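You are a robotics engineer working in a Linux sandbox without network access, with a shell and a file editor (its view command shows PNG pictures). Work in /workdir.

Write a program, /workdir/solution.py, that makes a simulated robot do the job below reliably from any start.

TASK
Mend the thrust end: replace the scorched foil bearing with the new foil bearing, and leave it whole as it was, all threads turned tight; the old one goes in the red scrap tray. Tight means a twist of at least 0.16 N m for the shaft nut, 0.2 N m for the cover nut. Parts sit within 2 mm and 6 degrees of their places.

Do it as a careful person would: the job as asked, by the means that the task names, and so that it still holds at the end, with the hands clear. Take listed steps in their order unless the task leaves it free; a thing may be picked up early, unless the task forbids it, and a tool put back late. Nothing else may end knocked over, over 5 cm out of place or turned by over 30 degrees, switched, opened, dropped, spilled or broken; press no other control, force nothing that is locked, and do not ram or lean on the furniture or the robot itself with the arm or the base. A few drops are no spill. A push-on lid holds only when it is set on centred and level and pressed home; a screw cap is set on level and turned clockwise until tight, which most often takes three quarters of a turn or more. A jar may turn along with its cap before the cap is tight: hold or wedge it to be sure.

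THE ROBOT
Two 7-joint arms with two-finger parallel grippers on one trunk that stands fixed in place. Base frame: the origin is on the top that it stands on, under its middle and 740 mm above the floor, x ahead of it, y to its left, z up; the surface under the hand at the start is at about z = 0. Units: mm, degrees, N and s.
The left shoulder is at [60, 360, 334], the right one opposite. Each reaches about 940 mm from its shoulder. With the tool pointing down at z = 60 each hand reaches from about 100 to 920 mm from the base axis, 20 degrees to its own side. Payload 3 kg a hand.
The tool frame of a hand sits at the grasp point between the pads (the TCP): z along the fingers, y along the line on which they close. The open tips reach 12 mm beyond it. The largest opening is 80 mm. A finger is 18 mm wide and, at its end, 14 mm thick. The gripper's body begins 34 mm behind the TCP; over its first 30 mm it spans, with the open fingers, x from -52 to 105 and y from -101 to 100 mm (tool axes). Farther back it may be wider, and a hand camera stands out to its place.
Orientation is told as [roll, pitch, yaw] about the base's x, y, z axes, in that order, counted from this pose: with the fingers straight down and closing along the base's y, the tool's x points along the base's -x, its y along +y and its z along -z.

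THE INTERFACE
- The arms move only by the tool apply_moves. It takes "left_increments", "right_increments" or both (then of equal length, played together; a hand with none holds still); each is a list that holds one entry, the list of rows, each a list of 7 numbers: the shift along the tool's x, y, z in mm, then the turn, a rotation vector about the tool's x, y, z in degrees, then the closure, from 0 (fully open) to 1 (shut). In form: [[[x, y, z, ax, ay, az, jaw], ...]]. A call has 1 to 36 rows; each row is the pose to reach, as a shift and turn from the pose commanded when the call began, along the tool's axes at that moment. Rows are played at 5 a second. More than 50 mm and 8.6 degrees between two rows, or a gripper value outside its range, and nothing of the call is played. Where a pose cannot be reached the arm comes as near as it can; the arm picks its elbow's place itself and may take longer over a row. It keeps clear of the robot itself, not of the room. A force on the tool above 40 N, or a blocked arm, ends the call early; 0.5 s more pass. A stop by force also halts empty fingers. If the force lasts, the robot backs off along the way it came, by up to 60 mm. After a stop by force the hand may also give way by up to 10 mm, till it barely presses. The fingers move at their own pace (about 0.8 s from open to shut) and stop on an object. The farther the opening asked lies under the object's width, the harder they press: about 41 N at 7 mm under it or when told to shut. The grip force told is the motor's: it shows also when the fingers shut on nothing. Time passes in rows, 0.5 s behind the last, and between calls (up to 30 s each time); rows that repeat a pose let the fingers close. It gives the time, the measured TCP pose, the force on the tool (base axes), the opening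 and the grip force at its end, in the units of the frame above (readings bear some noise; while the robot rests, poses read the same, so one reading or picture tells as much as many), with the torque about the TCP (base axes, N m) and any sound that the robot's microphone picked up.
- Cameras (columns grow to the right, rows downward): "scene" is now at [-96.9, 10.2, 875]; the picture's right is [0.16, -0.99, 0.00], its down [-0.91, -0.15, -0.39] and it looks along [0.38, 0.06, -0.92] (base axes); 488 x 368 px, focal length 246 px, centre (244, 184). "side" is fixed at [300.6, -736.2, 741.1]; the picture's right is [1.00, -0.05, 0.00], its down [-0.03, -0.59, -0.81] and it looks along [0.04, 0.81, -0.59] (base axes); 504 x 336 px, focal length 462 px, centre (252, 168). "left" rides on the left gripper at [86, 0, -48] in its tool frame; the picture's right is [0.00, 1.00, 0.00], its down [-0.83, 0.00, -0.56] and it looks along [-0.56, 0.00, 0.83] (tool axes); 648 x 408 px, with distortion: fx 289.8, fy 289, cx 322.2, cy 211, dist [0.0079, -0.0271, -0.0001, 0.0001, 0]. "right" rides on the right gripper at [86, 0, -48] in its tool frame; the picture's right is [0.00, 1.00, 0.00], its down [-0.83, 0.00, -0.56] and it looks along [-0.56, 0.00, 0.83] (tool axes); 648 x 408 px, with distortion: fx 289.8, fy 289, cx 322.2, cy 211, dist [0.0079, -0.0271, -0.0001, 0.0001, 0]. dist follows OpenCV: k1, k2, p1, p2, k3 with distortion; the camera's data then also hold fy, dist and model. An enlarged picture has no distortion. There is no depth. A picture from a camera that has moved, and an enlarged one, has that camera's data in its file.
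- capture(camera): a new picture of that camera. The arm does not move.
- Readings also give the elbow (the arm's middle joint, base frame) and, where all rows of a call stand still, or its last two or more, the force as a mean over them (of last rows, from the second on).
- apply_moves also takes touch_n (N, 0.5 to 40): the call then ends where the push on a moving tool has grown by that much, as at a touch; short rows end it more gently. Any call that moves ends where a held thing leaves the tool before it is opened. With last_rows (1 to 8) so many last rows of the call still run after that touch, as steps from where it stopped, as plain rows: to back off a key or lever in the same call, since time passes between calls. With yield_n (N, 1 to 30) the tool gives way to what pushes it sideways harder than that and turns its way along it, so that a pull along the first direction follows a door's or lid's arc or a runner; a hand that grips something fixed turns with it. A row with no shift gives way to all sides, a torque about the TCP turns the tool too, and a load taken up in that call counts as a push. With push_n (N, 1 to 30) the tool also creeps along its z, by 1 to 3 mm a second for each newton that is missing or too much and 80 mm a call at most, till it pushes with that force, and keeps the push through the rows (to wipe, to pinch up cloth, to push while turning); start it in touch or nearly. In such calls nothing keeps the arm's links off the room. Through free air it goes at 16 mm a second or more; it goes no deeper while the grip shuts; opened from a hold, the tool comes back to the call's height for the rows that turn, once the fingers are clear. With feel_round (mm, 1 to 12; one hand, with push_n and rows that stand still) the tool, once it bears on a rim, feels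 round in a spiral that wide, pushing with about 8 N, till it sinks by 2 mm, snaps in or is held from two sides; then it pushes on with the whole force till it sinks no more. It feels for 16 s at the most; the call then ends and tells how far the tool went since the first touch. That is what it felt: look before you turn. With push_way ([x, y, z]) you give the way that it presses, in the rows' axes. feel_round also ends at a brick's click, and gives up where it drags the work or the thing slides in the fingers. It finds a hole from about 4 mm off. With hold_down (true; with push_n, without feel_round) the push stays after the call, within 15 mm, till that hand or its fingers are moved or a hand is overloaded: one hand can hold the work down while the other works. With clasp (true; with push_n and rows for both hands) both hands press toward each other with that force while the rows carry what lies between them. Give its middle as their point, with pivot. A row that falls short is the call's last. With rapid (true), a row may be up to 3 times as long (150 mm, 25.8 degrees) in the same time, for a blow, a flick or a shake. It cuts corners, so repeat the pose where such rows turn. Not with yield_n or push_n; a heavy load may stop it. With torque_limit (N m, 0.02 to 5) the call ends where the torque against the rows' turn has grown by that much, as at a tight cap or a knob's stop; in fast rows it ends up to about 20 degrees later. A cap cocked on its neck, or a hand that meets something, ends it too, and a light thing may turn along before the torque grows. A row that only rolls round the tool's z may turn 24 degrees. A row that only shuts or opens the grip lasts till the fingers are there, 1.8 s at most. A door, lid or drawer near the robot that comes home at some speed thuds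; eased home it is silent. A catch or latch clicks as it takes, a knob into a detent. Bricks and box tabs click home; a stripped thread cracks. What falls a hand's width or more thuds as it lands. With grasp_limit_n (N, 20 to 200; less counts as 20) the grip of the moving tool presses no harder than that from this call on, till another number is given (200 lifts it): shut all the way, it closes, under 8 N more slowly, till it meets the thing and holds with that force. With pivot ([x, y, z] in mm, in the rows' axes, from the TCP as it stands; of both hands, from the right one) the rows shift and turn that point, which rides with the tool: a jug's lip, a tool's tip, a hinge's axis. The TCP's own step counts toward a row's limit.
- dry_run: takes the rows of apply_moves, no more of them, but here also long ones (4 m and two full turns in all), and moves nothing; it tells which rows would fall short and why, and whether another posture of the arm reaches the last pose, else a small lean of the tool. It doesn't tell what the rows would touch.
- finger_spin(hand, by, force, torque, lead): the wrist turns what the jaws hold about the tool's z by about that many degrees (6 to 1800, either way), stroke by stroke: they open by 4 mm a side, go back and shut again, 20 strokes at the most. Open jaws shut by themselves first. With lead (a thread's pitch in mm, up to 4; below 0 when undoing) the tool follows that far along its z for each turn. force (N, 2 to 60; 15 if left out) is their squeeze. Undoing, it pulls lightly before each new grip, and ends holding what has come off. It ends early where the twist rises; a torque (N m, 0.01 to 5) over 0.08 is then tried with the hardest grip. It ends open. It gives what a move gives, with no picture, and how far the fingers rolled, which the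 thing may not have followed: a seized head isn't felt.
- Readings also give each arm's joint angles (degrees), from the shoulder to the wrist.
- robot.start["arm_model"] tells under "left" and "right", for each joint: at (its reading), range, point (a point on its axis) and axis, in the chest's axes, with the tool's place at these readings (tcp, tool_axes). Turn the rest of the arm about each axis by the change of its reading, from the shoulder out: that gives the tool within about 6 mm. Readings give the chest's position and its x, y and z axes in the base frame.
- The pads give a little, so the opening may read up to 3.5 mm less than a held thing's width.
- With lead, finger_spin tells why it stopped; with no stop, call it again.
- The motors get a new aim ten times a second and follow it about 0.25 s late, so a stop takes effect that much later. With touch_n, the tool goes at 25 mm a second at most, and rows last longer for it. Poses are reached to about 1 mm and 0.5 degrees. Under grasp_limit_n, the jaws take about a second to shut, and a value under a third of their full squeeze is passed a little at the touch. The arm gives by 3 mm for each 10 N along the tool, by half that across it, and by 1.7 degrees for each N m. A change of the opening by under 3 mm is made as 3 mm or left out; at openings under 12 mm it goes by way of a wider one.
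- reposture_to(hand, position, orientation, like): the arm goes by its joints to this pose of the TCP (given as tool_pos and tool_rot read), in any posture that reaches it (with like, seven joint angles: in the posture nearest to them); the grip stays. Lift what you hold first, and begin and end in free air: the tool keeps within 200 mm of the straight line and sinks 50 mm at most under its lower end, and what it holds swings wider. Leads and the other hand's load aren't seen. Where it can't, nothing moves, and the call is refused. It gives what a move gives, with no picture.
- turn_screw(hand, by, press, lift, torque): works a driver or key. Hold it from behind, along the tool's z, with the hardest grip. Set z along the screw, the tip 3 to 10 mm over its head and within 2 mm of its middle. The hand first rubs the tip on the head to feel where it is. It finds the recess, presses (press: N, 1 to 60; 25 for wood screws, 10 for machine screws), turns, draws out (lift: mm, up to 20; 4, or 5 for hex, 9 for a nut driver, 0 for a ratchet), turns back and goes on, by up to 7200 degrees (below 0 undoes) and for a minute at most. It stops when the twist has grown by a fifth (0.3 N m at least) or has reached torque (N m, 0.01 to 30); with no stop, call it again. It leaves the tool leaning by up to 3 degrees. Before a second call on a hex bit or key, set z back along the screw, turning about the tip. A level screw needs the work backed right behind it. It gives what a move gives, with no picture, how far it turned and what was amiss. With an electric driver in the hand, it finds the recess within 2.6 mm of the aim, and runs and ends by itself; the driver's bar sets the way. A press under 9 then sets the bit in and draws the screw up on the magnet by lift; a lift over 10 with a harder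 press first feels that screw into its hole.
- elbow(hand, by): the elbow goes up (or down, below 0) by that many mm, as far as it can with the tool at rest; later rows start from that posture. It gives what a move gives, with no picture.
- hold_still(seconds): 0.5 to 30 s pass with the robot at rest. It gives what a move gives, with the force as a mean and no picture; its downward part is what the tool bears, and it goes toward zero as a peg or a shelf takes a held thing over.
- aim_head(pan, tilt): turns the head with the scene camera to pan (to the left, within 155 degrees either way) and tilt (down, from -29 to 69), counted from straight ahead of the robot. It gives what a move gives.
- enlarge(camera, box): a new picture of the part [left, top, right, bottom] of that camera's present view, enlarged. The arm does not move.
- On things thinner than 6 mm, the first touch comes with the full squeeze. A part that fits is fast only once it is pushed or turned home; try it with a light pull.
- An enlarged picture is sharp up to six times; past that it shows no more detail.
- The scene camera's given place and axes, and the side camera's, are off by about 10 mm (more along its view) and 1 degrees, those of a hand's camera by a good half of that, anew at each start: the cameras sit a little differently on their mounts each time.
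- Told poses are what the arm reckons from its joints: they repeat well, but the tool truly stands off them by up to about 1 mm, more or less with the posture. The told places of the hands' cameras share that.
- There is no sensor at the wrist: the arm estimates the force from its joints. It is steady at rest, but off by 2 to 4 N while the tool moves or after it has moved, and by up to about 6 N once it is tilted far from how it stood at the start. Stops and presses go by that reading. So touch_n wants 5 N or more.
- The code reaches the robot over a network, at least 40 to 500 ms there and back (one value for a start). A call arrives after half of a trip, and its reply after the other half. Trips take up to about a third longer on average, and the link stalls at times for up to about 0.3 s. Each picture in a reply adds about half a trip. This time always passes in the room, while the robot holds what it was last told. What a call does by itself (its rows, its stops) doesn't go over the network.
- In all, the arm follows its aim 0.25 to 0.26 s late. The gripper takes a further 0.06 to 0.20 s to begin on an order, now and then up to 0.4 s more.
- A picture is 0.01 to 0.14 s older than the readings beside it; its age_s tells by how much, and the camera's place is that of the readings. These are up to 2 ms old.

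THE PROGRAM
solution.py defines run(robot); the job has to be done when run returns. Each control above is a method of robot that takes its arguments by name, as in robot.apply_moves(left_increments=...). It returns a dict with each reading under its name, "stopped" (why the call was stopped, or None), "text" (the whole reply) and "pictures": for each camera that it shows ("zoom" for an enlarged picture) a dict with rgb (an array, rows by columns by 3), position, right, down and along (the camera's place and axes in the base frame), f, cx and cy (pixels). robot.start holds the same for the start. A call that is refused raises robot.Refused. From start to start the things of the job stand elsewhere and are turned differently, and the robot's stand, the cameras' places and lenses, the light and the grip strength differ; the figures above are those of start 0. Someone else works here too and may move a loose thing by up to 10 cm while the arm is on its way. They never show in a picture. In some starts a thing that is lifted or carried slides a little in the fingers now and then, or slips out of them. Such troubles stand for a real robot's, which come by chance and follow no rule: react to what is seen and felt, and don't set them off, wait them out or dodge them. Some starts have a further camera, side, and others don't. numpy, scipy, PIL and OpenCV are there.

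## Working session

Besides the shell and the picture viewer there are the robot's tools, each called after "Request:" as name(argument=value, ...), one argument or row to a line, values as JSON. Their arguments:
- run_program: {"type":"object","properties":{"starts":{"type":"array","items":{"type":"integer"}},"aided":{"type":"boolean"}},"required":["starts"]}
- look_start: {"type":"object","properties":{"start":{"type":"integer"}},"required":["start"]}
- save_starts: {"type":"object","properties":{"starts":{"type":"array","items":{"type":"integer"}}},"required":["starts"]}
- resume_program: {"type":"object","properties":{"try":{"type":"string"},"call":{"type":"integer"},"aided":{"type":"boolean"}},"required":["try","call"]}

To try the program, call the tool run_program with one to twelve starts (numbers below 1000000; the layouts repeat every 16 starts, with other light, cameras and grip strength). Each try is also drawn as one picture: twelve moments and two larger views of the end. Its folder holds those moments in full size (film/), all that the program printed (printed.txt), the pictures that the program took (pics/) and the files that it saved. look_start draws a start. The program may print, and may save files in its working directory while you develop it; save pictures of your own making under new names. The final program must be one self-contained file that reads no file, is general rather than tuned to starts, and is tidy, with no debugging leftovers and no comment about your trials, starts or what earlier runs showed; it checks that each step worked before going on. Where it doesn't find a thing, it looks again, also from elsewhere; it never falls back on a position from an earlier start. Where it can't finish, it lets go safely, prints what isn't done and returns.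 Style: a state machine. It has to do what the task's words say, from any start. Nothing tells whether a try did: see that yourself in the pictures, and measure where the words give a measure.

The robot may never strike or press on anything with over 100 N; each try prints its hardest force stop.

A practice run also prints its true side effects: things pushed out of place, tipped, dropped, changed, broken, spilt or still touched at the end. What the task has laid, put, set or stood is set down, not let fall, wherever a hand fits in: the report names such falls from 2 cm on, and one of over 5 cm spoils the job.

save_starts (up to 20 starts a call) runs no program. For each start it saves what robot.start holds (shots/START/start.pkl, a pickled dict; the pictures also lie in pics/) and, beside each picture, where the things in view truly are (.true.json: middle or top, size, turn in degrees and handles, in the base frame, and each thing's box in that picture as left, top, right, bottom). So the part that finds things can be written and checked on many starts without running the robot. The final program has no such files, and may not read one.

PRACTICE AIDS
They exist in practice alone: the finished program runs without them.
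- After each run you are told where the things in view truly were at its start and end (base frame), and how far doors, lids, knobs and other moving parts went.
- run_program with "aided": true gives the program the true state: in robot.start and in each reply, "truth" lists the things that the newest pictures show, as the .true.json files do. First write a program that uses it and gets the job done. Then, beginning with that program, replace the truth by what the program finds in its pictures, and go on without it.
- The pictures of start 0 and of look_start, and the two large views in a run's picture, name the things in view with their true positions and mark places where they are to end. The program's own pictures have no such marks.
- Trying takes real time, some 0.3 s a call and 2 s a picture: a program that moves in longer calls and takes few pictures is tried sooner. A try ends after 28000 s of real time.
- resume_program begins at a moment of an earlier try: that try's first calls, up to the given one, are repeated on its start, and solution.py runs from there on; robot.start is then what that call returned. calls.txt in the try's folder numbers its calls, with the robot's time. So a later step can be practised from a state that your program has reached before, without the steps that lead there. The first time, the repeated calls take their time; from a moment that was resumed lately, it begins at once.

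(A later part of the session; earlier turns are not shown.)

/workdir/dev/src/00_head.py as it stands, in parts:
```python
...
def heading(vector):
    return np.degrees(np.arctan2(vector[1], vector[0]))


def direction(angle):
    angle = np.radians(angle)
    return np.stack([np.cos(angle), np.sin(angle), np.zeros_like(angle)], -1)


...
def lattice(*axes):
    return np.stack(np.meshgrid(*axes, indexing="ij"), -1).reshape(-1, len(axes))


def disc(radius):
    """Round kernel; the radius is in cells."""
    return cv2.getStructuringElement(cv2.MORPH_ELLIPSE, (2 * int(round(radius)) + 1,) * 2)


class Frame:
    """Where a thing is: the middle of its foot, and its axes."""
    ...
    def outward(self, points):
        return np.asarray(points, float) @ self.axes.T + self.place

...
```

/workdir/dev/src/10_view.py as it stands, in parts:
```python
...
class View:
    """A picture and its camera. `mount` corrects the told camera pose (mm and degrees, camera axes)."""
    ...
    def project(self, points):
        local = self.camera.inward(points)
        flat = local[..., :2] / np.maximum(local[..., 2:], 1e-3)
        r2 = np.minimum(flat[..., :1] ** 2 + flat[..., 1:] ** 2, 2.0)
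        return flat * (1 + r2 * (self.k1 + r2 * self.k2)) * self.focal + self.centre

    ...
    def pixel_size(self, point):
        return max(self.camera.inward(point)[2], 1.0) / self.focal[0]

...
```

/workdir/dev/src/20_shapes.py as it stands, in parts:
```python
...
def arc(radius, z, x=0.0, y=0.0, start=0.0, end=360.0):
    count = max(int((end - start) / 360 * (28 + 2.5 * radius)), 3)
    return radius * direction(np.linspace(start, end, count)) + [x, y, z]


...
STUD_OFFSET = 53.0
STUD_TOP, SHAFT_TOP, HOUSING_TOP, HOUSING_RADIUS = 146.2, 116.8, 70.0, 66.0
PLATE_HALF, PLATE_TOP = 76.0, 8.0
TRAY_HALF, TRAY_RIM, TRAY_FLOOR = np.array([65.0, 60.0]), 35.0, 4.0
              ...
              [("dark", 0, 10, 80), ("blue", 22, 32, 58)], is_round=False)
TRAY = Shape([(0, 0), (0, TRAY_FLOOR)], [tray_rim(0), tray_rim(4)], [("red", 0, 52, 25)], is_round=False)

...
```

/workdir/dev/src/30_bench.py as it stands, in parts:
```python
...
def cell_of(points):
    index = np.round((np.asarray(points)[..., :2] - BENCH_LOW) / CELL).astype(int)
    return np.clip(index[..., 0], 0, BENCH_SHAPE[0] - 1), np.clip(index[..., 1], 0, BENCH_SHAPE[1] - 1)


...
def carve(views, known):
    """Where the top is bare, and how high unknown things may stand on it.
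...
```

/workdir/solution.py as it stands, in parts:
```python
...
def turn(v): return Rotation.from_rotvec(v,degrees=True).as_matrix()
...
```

View /workdir/pics/a.png

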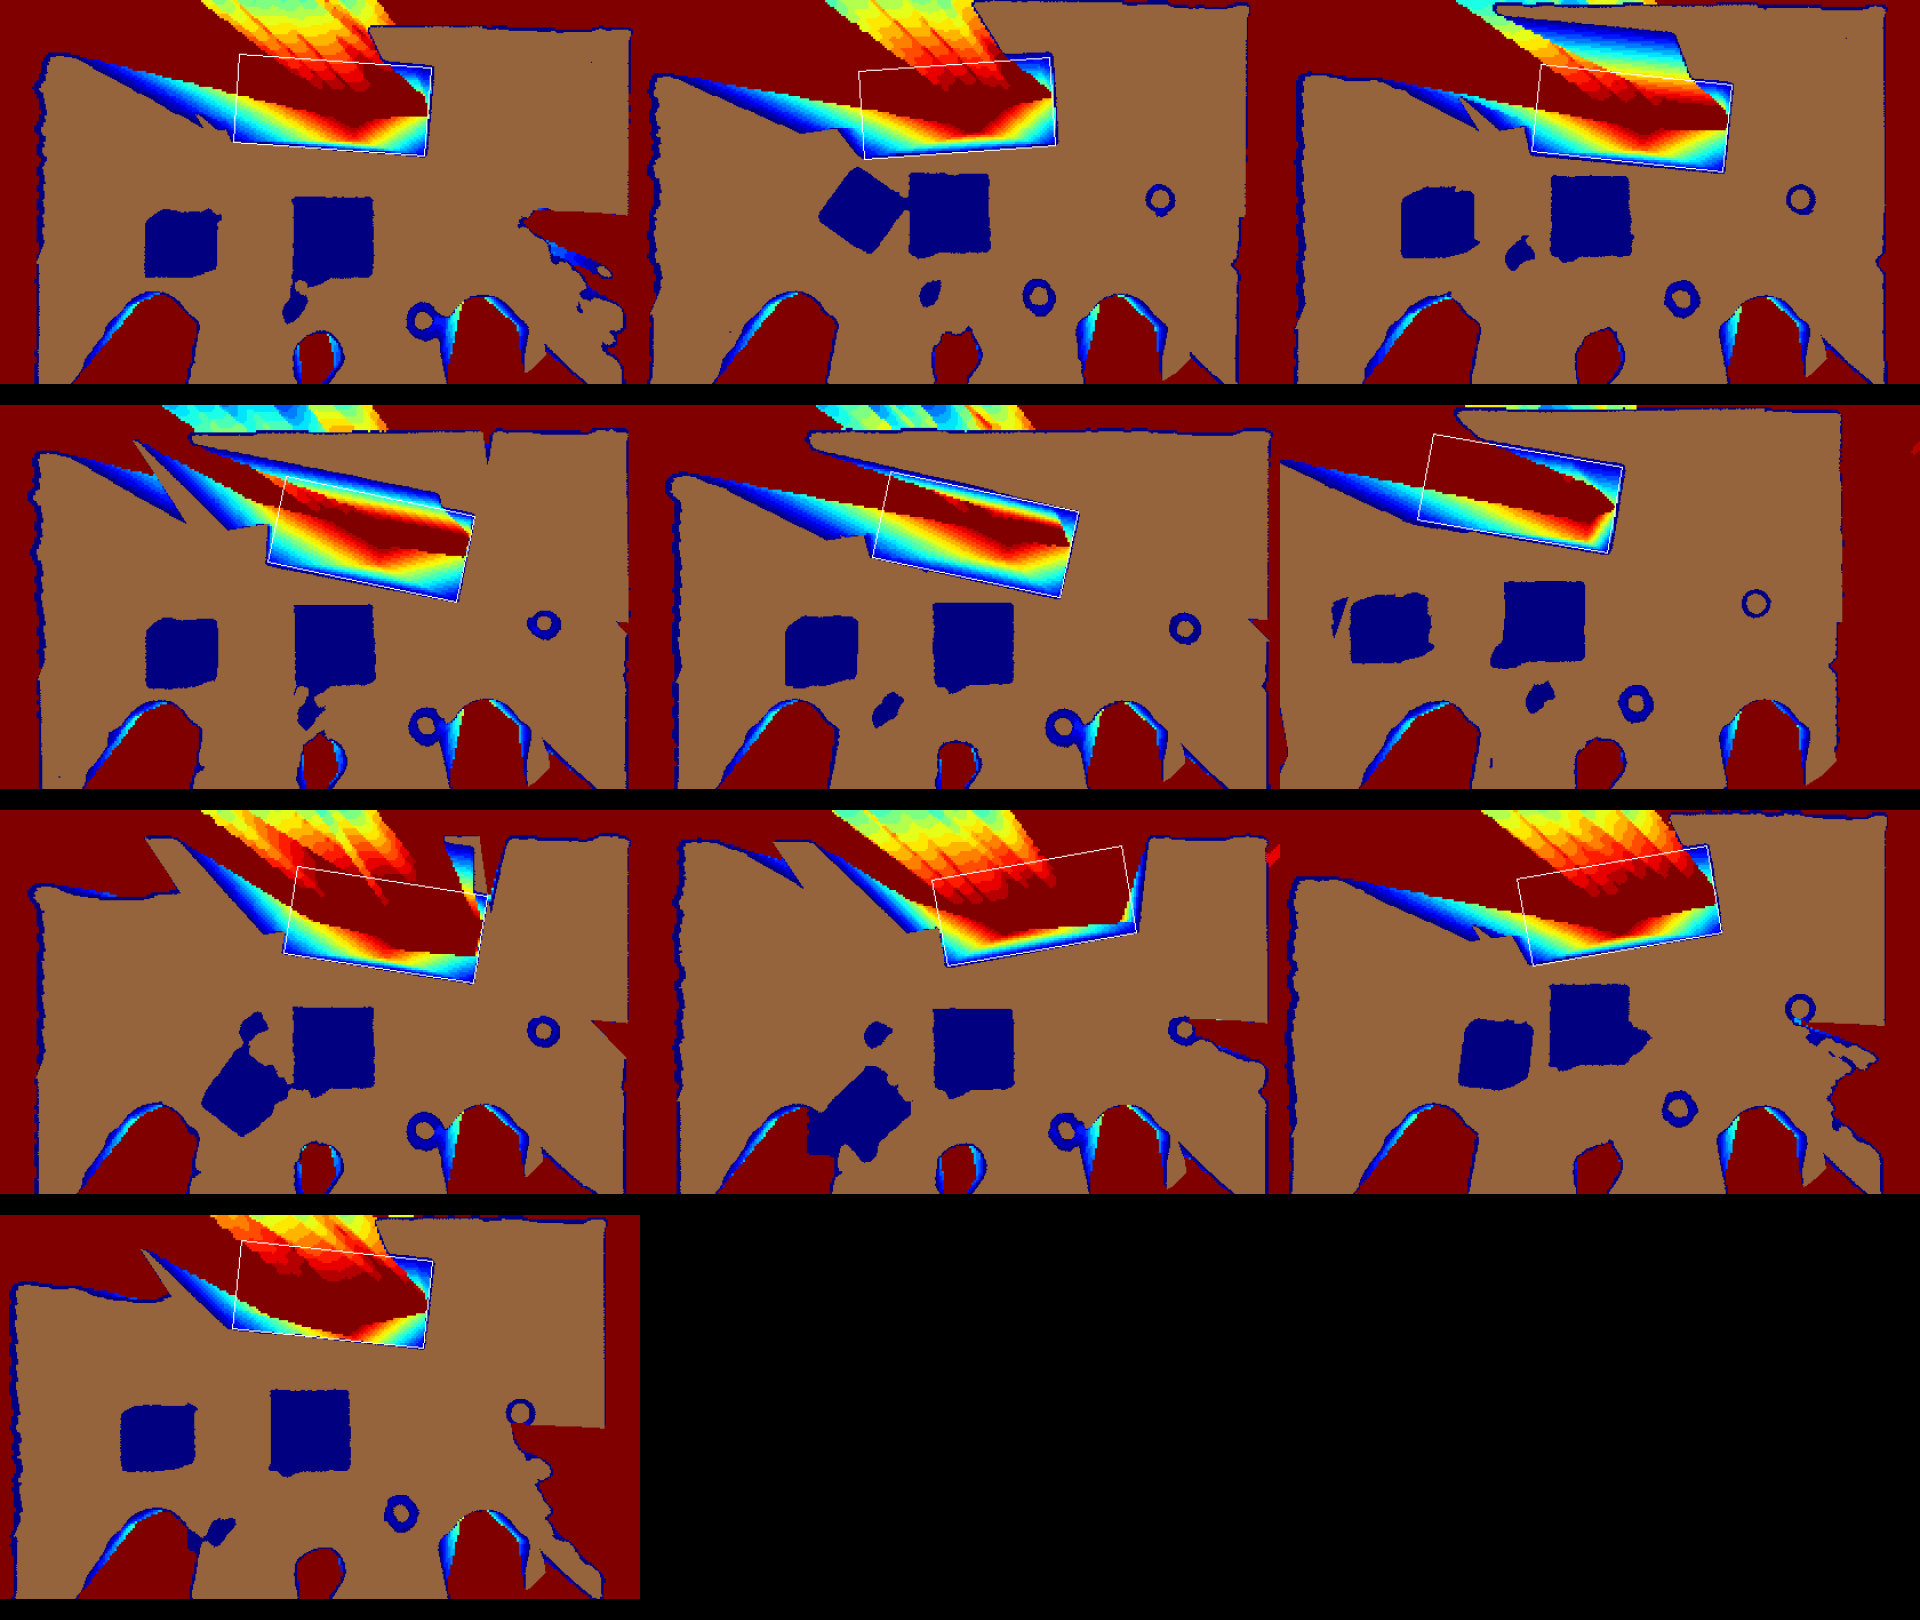

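```bash
cd /workdir/dev
sed -i 's/PLATE_HALF, PLATE_TOP = 76.0, 8.0/PLATE_HALF, PLATE_TOP = 85.0, 8.0/; s/\[("red", 0, 52, 25)\]/[("red", 0, 70, 28)]/' src/20_shapes.py
cat > src/40_arm.py <<'E'
# ------------------------------------------------------------------ the arms

MOST_ROWS = 36
WIDEST = 80.0
ROLL_RANGE = 150.0
GIVE_ALONG, GIVE_ACROSS = 0.3, 0.15     # mm that the arm gives for each newton


class Trouble(Exception):
    """A step did not work; the text says what was seen or felt."""


def pose_at(place, yaw, lean=(0, 0)):
    return np.array([*place, yaw, *lean], float)


def at_height(pose, z):
    return np.array([*pose[:2], z, *pose[3:]])


def tool_axes(poses):
    lean = np.concatenate([poses[..., 4:], np.zeros_like(poses[..., :1])], -1)
    return turn(lean) @ turn(poses[..., 3:4] * UP) @ TOOL_DOWN


def pose_of(tool, near_yaw):
    hinge = np.cross(tool.axes[:, 2], UP)
    sine = np.linalg.norm(hinge)
    lean = hinge / max(sine, 1e-12) * np.degrees(np.arctan2(sine, -tool.axes[2, 2]))
    yaw = heading((turn(-lean) @ tool.axes @ TOOL_DOWN)[:, 0])
    return pose_at(tool.place, yaw + 360 * np.round((near_yaw - yaw) / 360), lean[:2])


def hand_points(opening):
    """The underside of fingers, palm, camera and flange, in tool axes."""
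    finger = [(x, side * (opening / 2 + y), z) for x in (-9, 0, 9) for side in (-1, 1)
              for y, z in ((0, 12), (7, 12), (14, 12), (20, -10), (27, -25))]
    length = np.linspace(-101, 101, 35)
    flange = lattice(np.arange(-45, 46, 5.0), np.arange(-45, 46, 5.0), [-108])
    return np.vstack([finger, lattice(np.linspace(-23, 23, 9), length, [-34]), lattice([-29, 29], length, [-70]),
                      lattice(np.linspace(-53, -27, 6), np.linspace(-18, 18, 7), [-45]),
                      lattice(np.linspace(70, 108, 7), np.linspace(-14, 14, 5), [-50]),
                      lattice(np.linspace(27, 70, 8), [-4, 4], [-72]),
                      flange[(gap(flange, (0, 0)) < 48) & (abs(flange[:, 0]) > 25)]])


class Arm:
    """One arm with its hand and camera. `aim` is the pose last commanded, `pose` the one last measured."""

    def __init__(self, robot, name):
        start = robot.start
        self.robot, self.name, self.side = robot, name, 1 if name == "right" else -1
        model = start["arm_model"][name]
        self.shoulder = Frame(start["chest position"], np.transpose(start["chest axes"])).outward(model["point"][0])
        self.wrist_middle = np.mean(model["range"][6])
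        self.read(start)
        self.aim, self.opening = self.pose.copy(), WIDEST
        self.first_tool, self.first_picture = self.tool, start["pictures"][name]
        self.mount, self.calibrated = NO_MOUNT, False
        self.load = None

    def read(self, reply):
        value = lambda key: np.array(reply[f"{self.name}_{key}"], float)
        axes = Rotation.from_euler("xyz", value("tool_rot"), degrees=True).as_matrix() @ TOOL_DOWN
        self.tool = Frame(value("tool_pos"), axes)
        self.pose = pose_of(self.tool, self.azimuth(self.tool.place) - self.side * value("joint angles")[6])
        self.force, self.twist, self.width = value("contact_force"), value("ft_torque")[2], value("gripper_width")

    def azimuth(self, place):
        return heading(np.asarray(place)[:2] - self.shoulder[:2])

    def middle_yaw(self, place):
        return self.azimuth(place) - self.side * self.wrist_middle

    def stances(self, place, pitches=(0,)):
        """Poses at a place for all yaws of the wrist, each pitched about the line on which the fingers close."""
        yaw, pitch = lattice(self.middle_yaw(place) + np.arange(-ROLL_RANGE, ROLL_RANGE + 1, 10), pitches).T
        return np.column_stack([np.tile(place, (len(yaw), 1)), yaw, pitch[:, None] * direction(yaw + 90)[:, :2]])

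    def body(self, poses, opening):
        """Points of hand, load, wrist and forearm for each of the poses."""
        points = hand_points(opening)
        if self.load is not None:
            points = np.vstack([points, self.load.in_hand.outward(self.load.underside)])
        axes = tool_axes(poses)
        hand = points @ axes.transpose(0, 2, 1) + poses[:, None, :3]
        inward, aside = lattice(np.arange(0, 301, 25.0), np.linspace(-1, 1, 9)).T
        back = direction(heading((self.shoulder - poses[:, :3]).T))[:, None]
        wrist = ((poses[:, :3] - 152 * axes[:, :, 2])[:, None] + inward[:, None] * back
                 + (aside * np.interp(inward, (0, 50), (50, 130)))[:, None] * np.cross(UP, back)
                 + 0.5 * np.maximum(inward - 160, 0)[:, None] * UP)
        return np.concatenate([hand, wrist], 1)

    def stretch(self, poses):
        """Distance from the shoulder to the wrist's centre."""
        top = poses[:, :3] - 207 * tool_axes(poses)[:, :, 2] - self.shoulder
        return np.hypot(gap(top, (0, 0)) - 88, top[:, 2])

    def path(self, start, goals, step, angle):
        """Poses through the goals, swinging round the shoulder, at most `step` mm and `angle` degrees apart."""
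        poses = []
        for goal in goals:
            a, b = (np.array([gap(p, self.shoulder), self.azimuth(p), *p[2:]]) for p in (start, goal))
            change = b - a
            length = np.linalg.norm([change[0], np.radians(change[1]) * max(a[0], b[0]), change[2]])
            count = int(np.ceil(max(length / step, (abs(change[3]) + np.hypot(*change[4:])) / angle, 1e-3)))
            for radius, azimuth, *rest in a + change * np.arange(1, count + 1)[:, None] / count:
                poses.append(np.array([*(self.shoulder + radius * direction(azimuth))[:2], *rest]))
            start = goal
        return poses

    def rows(self, poses):
        base = Frame(self.aim[:3], tool_axes(self.aim))
        rows, last = [], np.zeros(3)
        for pose in poses:
            vector = Rotation.from_matrix(base.axes.T @ tool_axes(pose)).as_rotvec(degrees=True)
            axis = vector / max(np.linalg.norm(vector), 1e-9)
            last = vector + 360 * axis * np.round((last - vector) @ axis / 360)
            rows.append(np.round([*base.inward(pose[:3]), *last, 1 - self.opening / WIDEST], 4).tolist())
        return {f"{self.name}_increments": [rows]}

    def reaches(self, goals):
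        for coarseness in (1, 1.5, 2.5, 4):
            poses = self.path(self.aim, goals, 50 * coarseness, 15 * coarseness)
            if len(poses) <= MOST_ROWS:
                break
        try:
            return "every row is in reach" in self.robot.dry_run(**self.rows(poses))["text"]
        except self.robot.Refused:
            return False

    def play(self, poses, **options):
        """Run through the poses. True if a touch that was asked for ended the run; any other stop is Trouble."""
        for first in range(0, len(poses), MOST_ROWS):
            part = poses[first:first + MOST_ROWS]
            reply = self.robot.apply_moves(**self.rows(part), **options)
            self.read(reply)
            stop = reply["stopped"]
            if stop and "as much as was asked" in reply["text"]:
                self.aim = at_height(part[-1], self.pose[2])
                return True
            if stop or "out of reach" in reply["text"]:
                self.aim = self.pose.copy()
                raise Trouble(f"the {self.name} arm stopped short: {stop or 'out of reach'}")
            self.aim = self.pose.copy() if "push_n" in options else part[-1].copy()
        return False

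    def move(self, *goals, step=None):
        poses = self.path(self.aim, goals, step or (30 if self.load else 45), 8.2)
        self.play(poses + poses[-1:])
        self.aim += 0.25 * (self.pose - self.aim) * (step is None)

    def shift_height(self, change, step=2.0):
        self.move(at_height(self.aim, self.aim[2] + change), step=step)

    def feel_down(self, z, touch=8, step=1.4):
        """Go straight down to z, slowly. True if the tool met something first."""
        return self.play(self.path(self.aim, [at_height(self.aim, z)], step, 8.2), touch_n=touch)

    def set_opening(self, opening):
        self.opening = opening
        self.play([self.aim, self.aim])

    def roll(self, yaw, opening):
        """Bring the fingers to the opening, then roll the hand to the yaw."""
        self.opening = opening
        poses = self.path(self.aim, [pose_at(self.aim[:3], yaw, self.aim[4:])], 1, 23.5)
        self.play([self.aim] + poses + poses[-1:])

    def look(self, point=None, radius=None):
        """A view from the hand: whole, or enlarged to about `radius` mm round a point."""
        if point is None:
            reply = self.robot.capture(camera=self.name)
        else:
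            lens = View(self.first_picture, self.mount)
            point = self.first_tool.outward(self.tool.inward(point))
            half = lens.size / 2 * np.clip(radius / lens.pixel_size(point) / (lens.size[1] / 2), 1 / 6, 1)
            middle = np.clip(lens.project(point), half, lens.size - half)
            reply = self.robot.enlarge(camera=self.name, box=[int(v) for v in (*(middle - half), *(middle + half))])
        return View(reply["pictures"][self.name if point is None else "zoom"], self.mount, self.tool, self.width)


E
cat > src/50_room.py <<'E'
# ------------------------------------------------------------------ what stands where, and ways round it

TIGHT, SEATED, HELD, LOOSE, SCRAPPED, LOST = "tight", "seated", "held", "loose", "scrapped", "lost"
ON_FIXTURE = (TIGHT, SEATED)


class Part:
    """A part of the job.

    seat: its foot in the fixture's frame; entry: the foot's height where it first meets its post;
    grip: the grasp point's height over its foot; width, opening: the fingers on it and clear of it;
    twist: how tight it has to be, if it is a nut.
    """

    def __init__(self, name, shape, seat, entry, grip, width, opening, twist=None, status=None):
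        self.name, self.shape, self.seat, self.entry = name, shape, np.array(seat, float), entry
        self.grip, self.width, self.opening, self.twist = grip, width, opening, twist
        self.status = status or (TIGHT if twist else SEATED)
        self.frame = self.in_hand = self.carrier = None
        self.thread_start = self.seat[2] + 7.5
        self.underside = np.vstack([arc(r, 0) for r in np.arange(shape.radius, 0, -12)])


def distance_to_segment(points, a, b):
    along = np.clip((points - a) @ (b - a) / ((b - a) @ (b - a)), 0, 1)
    return np.linalg.norm(points - a - along[..., None] * (b - a), axis=-1)


class Room:
    """The bench as known so far. It judges hand poses by the room they leave and finds the ways between them."""

    def __init__(self, arms, head, parts):
        self.parts = parts
        self.fixture = self.tray = None
        self.bare = np.zeros(BENCH_SHAPE, bool)
        self.unknown = np.full(BENCH_SHAPE, TALLEST, np.float32)
        self.robot_parts = [(np.zeros(3), 100 * UP, 55), (100 * UP, np.array(head, float), 30)]
        for arm in arms:
            foot = arm.shoulder * [1, 1, 0]
            self.robot_parts += [(foot, arm.shoulder + 40 * UP, 65), (foot + [0, 0, 45], foot + [-70, 0, 45], 92)]
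        self.by_robot = self.robot_gap(CELLS) < 75

    def robot_gap(self, points):
        return np.min([distance_to_segment(points, a, b) - radius for a, b, radius in self.robot_parts], 0)

    def survey(self, views):
        def block(frame, half, top):
            return frame.outward(lattice([-half[0], half[0]], [-half[1], half[1]], [0, top]))

        known = [block(part.frame, [part.shape.radius + 3] * 2, part.shape.height) for part in self.loose_parts()]
        if self.tray:
            known.append(block(self.tray, TRAY_HALF + 3, TRAY_RIM))
        if self.fixture:
            known.append(np.vstack([block(self.fixture, [PLATE_HALF] * 2, 15), block(self.fixture, (68, 35), 152),
                                    self.fixture.outward(arc(HOUSING_RADIUS + 3, HOUSING_TOP))]))
        self.bare, self.unknown = carve(views, known)
        self.unknown[self.by_robot | (CELLS[..., 0] < 30)] = 0

    def loose_parts(self):
        return [part for part in self.parts if part.status in (LOOSE, SCRAPPED)]

    def heights(self, without=None):
        heights = self.unknown.copy()

        def rise(where, z):
            heights[where] = np.maximum(heights[where], z)

        if self.fixture:
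            x, y, _ = np.moveaxis(abs(self.fixture.inward(CELLS)), -1, 0)
            rise(np.maximum(x, y) < PLATE_HALF, PLATE_TOP)
            rise(np.hypot(x - PLATE_HALF + 13, y - PLATE_HALF + 13) < 10, PLATE_TOP + 9)
            rise(np.hypot(x, y) < HOUSING_RADIUS, HOUSING_TOP)
            rise(np.hypot(x, y) < 8, SHAFT_TOP)
            rise(np.hypot(x - STUD_OFFSET, y) < 4, STUD_TOP)
        if self.tray:
            inside = (TRAY_HALF - abs(self.tray.inward(CELLS)[..., :2])).min(-1)
            rise((inside > 0) & (inside < 8), TRAY_RIM)
        for part in self.parts:
            if part is not without and part.frame and part.status not in (HELD, LOST):
                points = part.frame.outward(part.shape.points)
                mask = np.zeros(BENCH_SHAPE, np.uint8)
                cv2.fillConvexPoly(mask, cv2.convexHull(np.column_stack(cell_of(points)[::-1]).astype(np.int32)), 1)
                rise(mask > 0, points[:, 2].max())
        return heights

    def margins(self, body, floor, without):
        """For each pose's body, the largest of MARGINS by which it clears all that stands higher than `floor`."""
        heights, cells = self.heights(without), cell_of(body)
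        margins = np.zeros(len(body))
        for margin in MARGINS:
            under = cv2.dilate(heights, disc(margin / CELL))[cells]
            margins[((body[..., 2] > under + 2) | (under <= floor + 1)).all(1)] = margin
        return margins

    def clear_height(self, arm, poses, opening):
        """The height of the grasp point at which the arm passes over everything in all of these poses."""
        poses = np.array(poses)
        body = arm.body(poses, opening)
        under = cv2.dilate(self.heights(), disc(15 / CELL))[cell_of(body)]
        return (under - body[..., 2] + poses[:, None, 2]).max() + 18

    def route(self, arm, goal):
        """Up, across and down to the goal."""
        start = arm.aim
        if gap(start, goal) < 4 and abs(start[3:] - goal[3:]).max() < 3:
            return [goal]
        level = self.clear_height(arm, [start] + arm.path(start, [goal], 15, 8), max(arm.opening, arm.width))
        return [at_height(start, max(level, start[2])), at_height(goal, max(level, goal[2])), goal]

    def choose(self, arm, poses, costs, opening, floor=0.0, without=None, tries=30, least_margin=3):
        """The best of the poses that leaves room round the hand and that the arm can get to from above, or None."""
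        body = arm.body(poses, opening)
        margins, stretch = self.margins(body, floor, without), arm.stretch(poses)
        costs = (costs + np.interp(margins, (3, 10, 30), (60, 22, 0)) + 0.03 * abs(poses[:, 3] - arm.aim[3])
                 + 0.7 * np.maximum(65 - self.robot_gap(body[:, ::5]).min(1), 0)
                 + np.maximum(215 - stretch, 0) + np.maximum(stretch - 690, 0))
        costs[(margins < least_margin) | (stretch < 185) | (stretch > 730) | (body[..., 2].min(1) < floor - 25)] = np.inf
        for _ in range(tries):
            best = costs.argmin()
            if np.isinf(costs[best]):
                break
            pose = poses[best]
            if arm.reaches(self.route(arm, at_height(pose, pose[2] + 110)) + [pose]):
                return pose
            costs[(abs(poses - pose) <= [20, 20, 20, 12, 7, 7]).all(1)] += 15
            costs[best] = np.inf
        return None

    def free_spots(self, part, arms):
        """Bare places to stand a part on, near the fixture and well within the reach of these arms."""
        cells, radius = CELLS[::4, ::4], part.shape.radius
        room, headroom = (CELL * cv2.distanceTransform(free.astype(np.uint8), cv2.DIST_L2, 5)[::4, ::4]
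                          for free in (self.bare, self.unknown < 45))
        good = (room > radius + 25) & (gap(cells, self.fixture.place) > 135 + radius) & (self.robot_gap(cells) > 120)
        good &= gap(cells, self.tray.place) > 120 + radius
        for other in self.loose_parts():
            good &= gap(cells, other.frame.place) > radius + other.shape.radius + 50
        for arm in arms:
            good &= (gap(cells, arm.shoulder) > 290) & (gap(cells, arm.shoulder) < 600)
        costs = (gap(cells, self.fixture.place) + 1.5 * np.maximum(radius + 90 - headroom, 0)
                 + 1.5 * np.maximum(200 - self.robot_gap(cells), 0))
        while good.any():
            place = cells[good][costs[good].argmin()]
            good &= gap(cells, place) > 45
            yield place


E
```

```text
(no output)
```

```bash
cd /workdir; ls; ls dev dev/src; cat dev/src/00_head.py dev/src/10_view.py
```

```text
dev
pics
runs
shots
solution.py
start0
dev:
base.py
cal0.pkl
cal1.pkl
e1.py
e10.py
e11.py
e12.py
e2.py
e3.py
e4.py
e5.py
e6.py
e7.py
e8.py
e9.py
mk.sh
mont.py
src
t1.py
t2.py
t3.py
t4.py
t5.py
t6.py
t7.py
xlib.py
ylib.py

dev/src:
00_head.py
10_view.py
20_shapes.py
30_bench.py
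40_arm.py
50_room.py
"""Mend the thrust end: swap the scorched foil bearing for the new one and build the end up again.

Units are mm, degrees and N, in the robot's base frame. A tool pose is the vector
[x, y, z, yaw, lean about x, lean about y]; its yaw is not wrapped, so it follows the wrist's range.
"""
import itertools
import re

import cv2
import numpy as np
from scipy.optimize import least_squares
from scipy.spatial.transform import Rotation

UP = np.array([0.0, 0.0, 1.0])
TOOL_DOWN = np.diag([-1.0, 1.0, -1.0])
NO_MOUNT = np.zeros(6)


def turn(vector):
    """Matrix of a rotation vector in degrees."""
    return Rotation.from_rotvec(vector, degrees=True).as_matrix()


def heading(vector):
    return np.degrees(np.arctan2(vector[1], vector[0]))


def direction(angle):
    angle = np.radians(angle)
    return np.stack([np.cos(angle), np.sin(angle), np.zeros_like(angle)], -1)


def gap(a, b):
    """Level distance between two places."""
    return np.linalg.norm(np.asarray(a)[..., :2] - np.asarray(b)[..., :2], axis=-1)


def lattice(*axes):
    return np.stack(np.meshgrid(*axes, indexing="ij"), -1).reshape(-1, len(axes))


def disc(radius):
    """Round kernel; the radius is in cells."""
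    return cv2.getStructuringElement(cv2.MORPH_ELLIPSE, (2 * int(round(radius)) + 1,) * 2)


class Frame:
    """Where a thing is: the middle of its foot, and its axes."""

    def __init__(self, place, axes=np.eye(3)):
        self.place, self.axes = np.array(place, float), np.array(axes, float)

    def __matmul__(self, other):
        return Frame(self.outward(other.place), self.axes @ other.axes)

    def inverse(self):
        return Frame(-self.place @ self.axes, self.axes.T)

    def outward(self, points):
        return np.asarray(points, float) @ self.axes.T + self.place

    def inward(self, points):
        return (np.asarray(points, float) - self.place) @ self.axes

    @property
    def yaw(self):
        return heading(self.axes[:, 0])

    @property
    def tilt(self):
        return np.degrees(np.arccos(np.clip(self.axes[2, 2], -1, 1)))


# ------------------------------------------------------------------ pictures

class View:
    """A picture and its camera. `mount` corrects the told camera pose (mm and degrees, camera axes)."""

    def __init__(self, picture, mount=NO_MOUNT, tool=None, opening=0.0):
        self.picture, self.tool, self.opening = picture, tool, opening
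        self.rgb = picture["rgb"]
        told = Rotation.from_matrix(np.column_stack([picture[k] for k in ("right", "down", "along")]))
        self.camera = Frame(picture["position"], told.as_matrix()) @ Frame(mount[:3], turn(mount[3:]))
        self.focal = np.array([picture["f"], picture.get("fy", picture["f"])])
        self.centre = np.array([picture["cx"], picture["cy"]]) - 0.5
        self.k1, self.k2 = picture.get("dist", (0.0, 0.0))[:2]
        self.size = np.array(self.rgb.shape[1::-1])
        self._edges = {}

    def remounted(self, mount):
        return View(self.picture, mount, self.tool, self.opening)

    def project(self, points):
        local = self.camera.inward(points)
        flat = local[..., :2] / np.maximum(local[..., 2:], 1e-3)
        r2 = np.minimum(flat[..., :1] ** 2 + flat[..., 1:] ** 2, 2.0)
        return flat * (1 + r2 * (self.k1 + r2 * self.k2)) * self.focal + self.centre

    def shows(self, points, border=3):
        pixels = self.project(points)
        return ((pixels >= border) & (pixels <= self.size - 1 - border)).all(-1)

    def pixel_size(self, point):
        return max(self.camera.inward(point)[2], 1.0) / self.focal[0]

    def sample(self, image, points):
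        """Values of an image of this view's size at a two-way array of points; zero outside it."""
        pixels = np.clip(self.project(points), -9, 9999).astype(np.float32)
        return cv2.remap(image, pixels[..., 0], pixels[..., 1], cv2.INTER_LINEAR)

    def tones(self, blur):
        return cv2.GaussianBlur(np.log(self.rgb.astype(np.float32) + 12), (0, 0), blur)

    def edges(self, blur):
        """Structure tensor (xx, xy, yy) of the colour gradient, scaled to the height of a step."""
        if blur not in self._edges:
            gx, gy = (cv2.Sobel(self.tones(blur), cv2.CV_32F, d, 1 - d, scale=0.31 * blur) for d in (1, 0))
            self._edges[blur] = np.dstack([(a * b).mean(-1) for a, b in ((gx, gx), (gx, gy), (gy, gy))])
        return self._edges[blur]

    def colours(self):
        """Masks of the colours that matter, judged against the brown top in the same wide picture."""
        tones = self.tones(0.7)
        warm, pink, light = tones[..., 0] - tones[..., 2], tones[..., 0] - tones[..., 1], tones.mean(-1)
        brown = (warm > 0.25) & (pink > 0.3 * warm) & (pink < 0.75 * warm)
        if brown.mean() > 0.02:
            warm, pink, light = (c - np.median(c[brown]) for c in (warm, pink, light))
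        else:
            warm, pink, light = warm - 0.5, pink - 0.24, light - np.median(light)
        rose = pink - 0.48 * warm
        tensor = self.edges(1.5)
        smooth = tensor[..., 0] + tensor[..., 2] < 0.15 ** 2
        plain = (abs(warm + 0.5) < 0.3) & (abs(rose) < 0.11)
        masks = {
            "smooth": smooth,
            "top": smooth & (abs(warm) < 0.25) & (abs(rose) < 0.07) & (light > -0.7),
            "red": (rose > 0.14) & (warm > 0.1),
            "green": (rose < -0.13) & (warm < -0.25),
            "blue": warm < -0.9,
            "brass": (warm > 0.15) & (rose < -0.1),
            "dark": (warm < -0.15) & (warm > -0.95) & (light < -0.25),
            "grey": plain,
        }
        return {name: mask.astype(np.float32) for name, mask in masks.items()}
```

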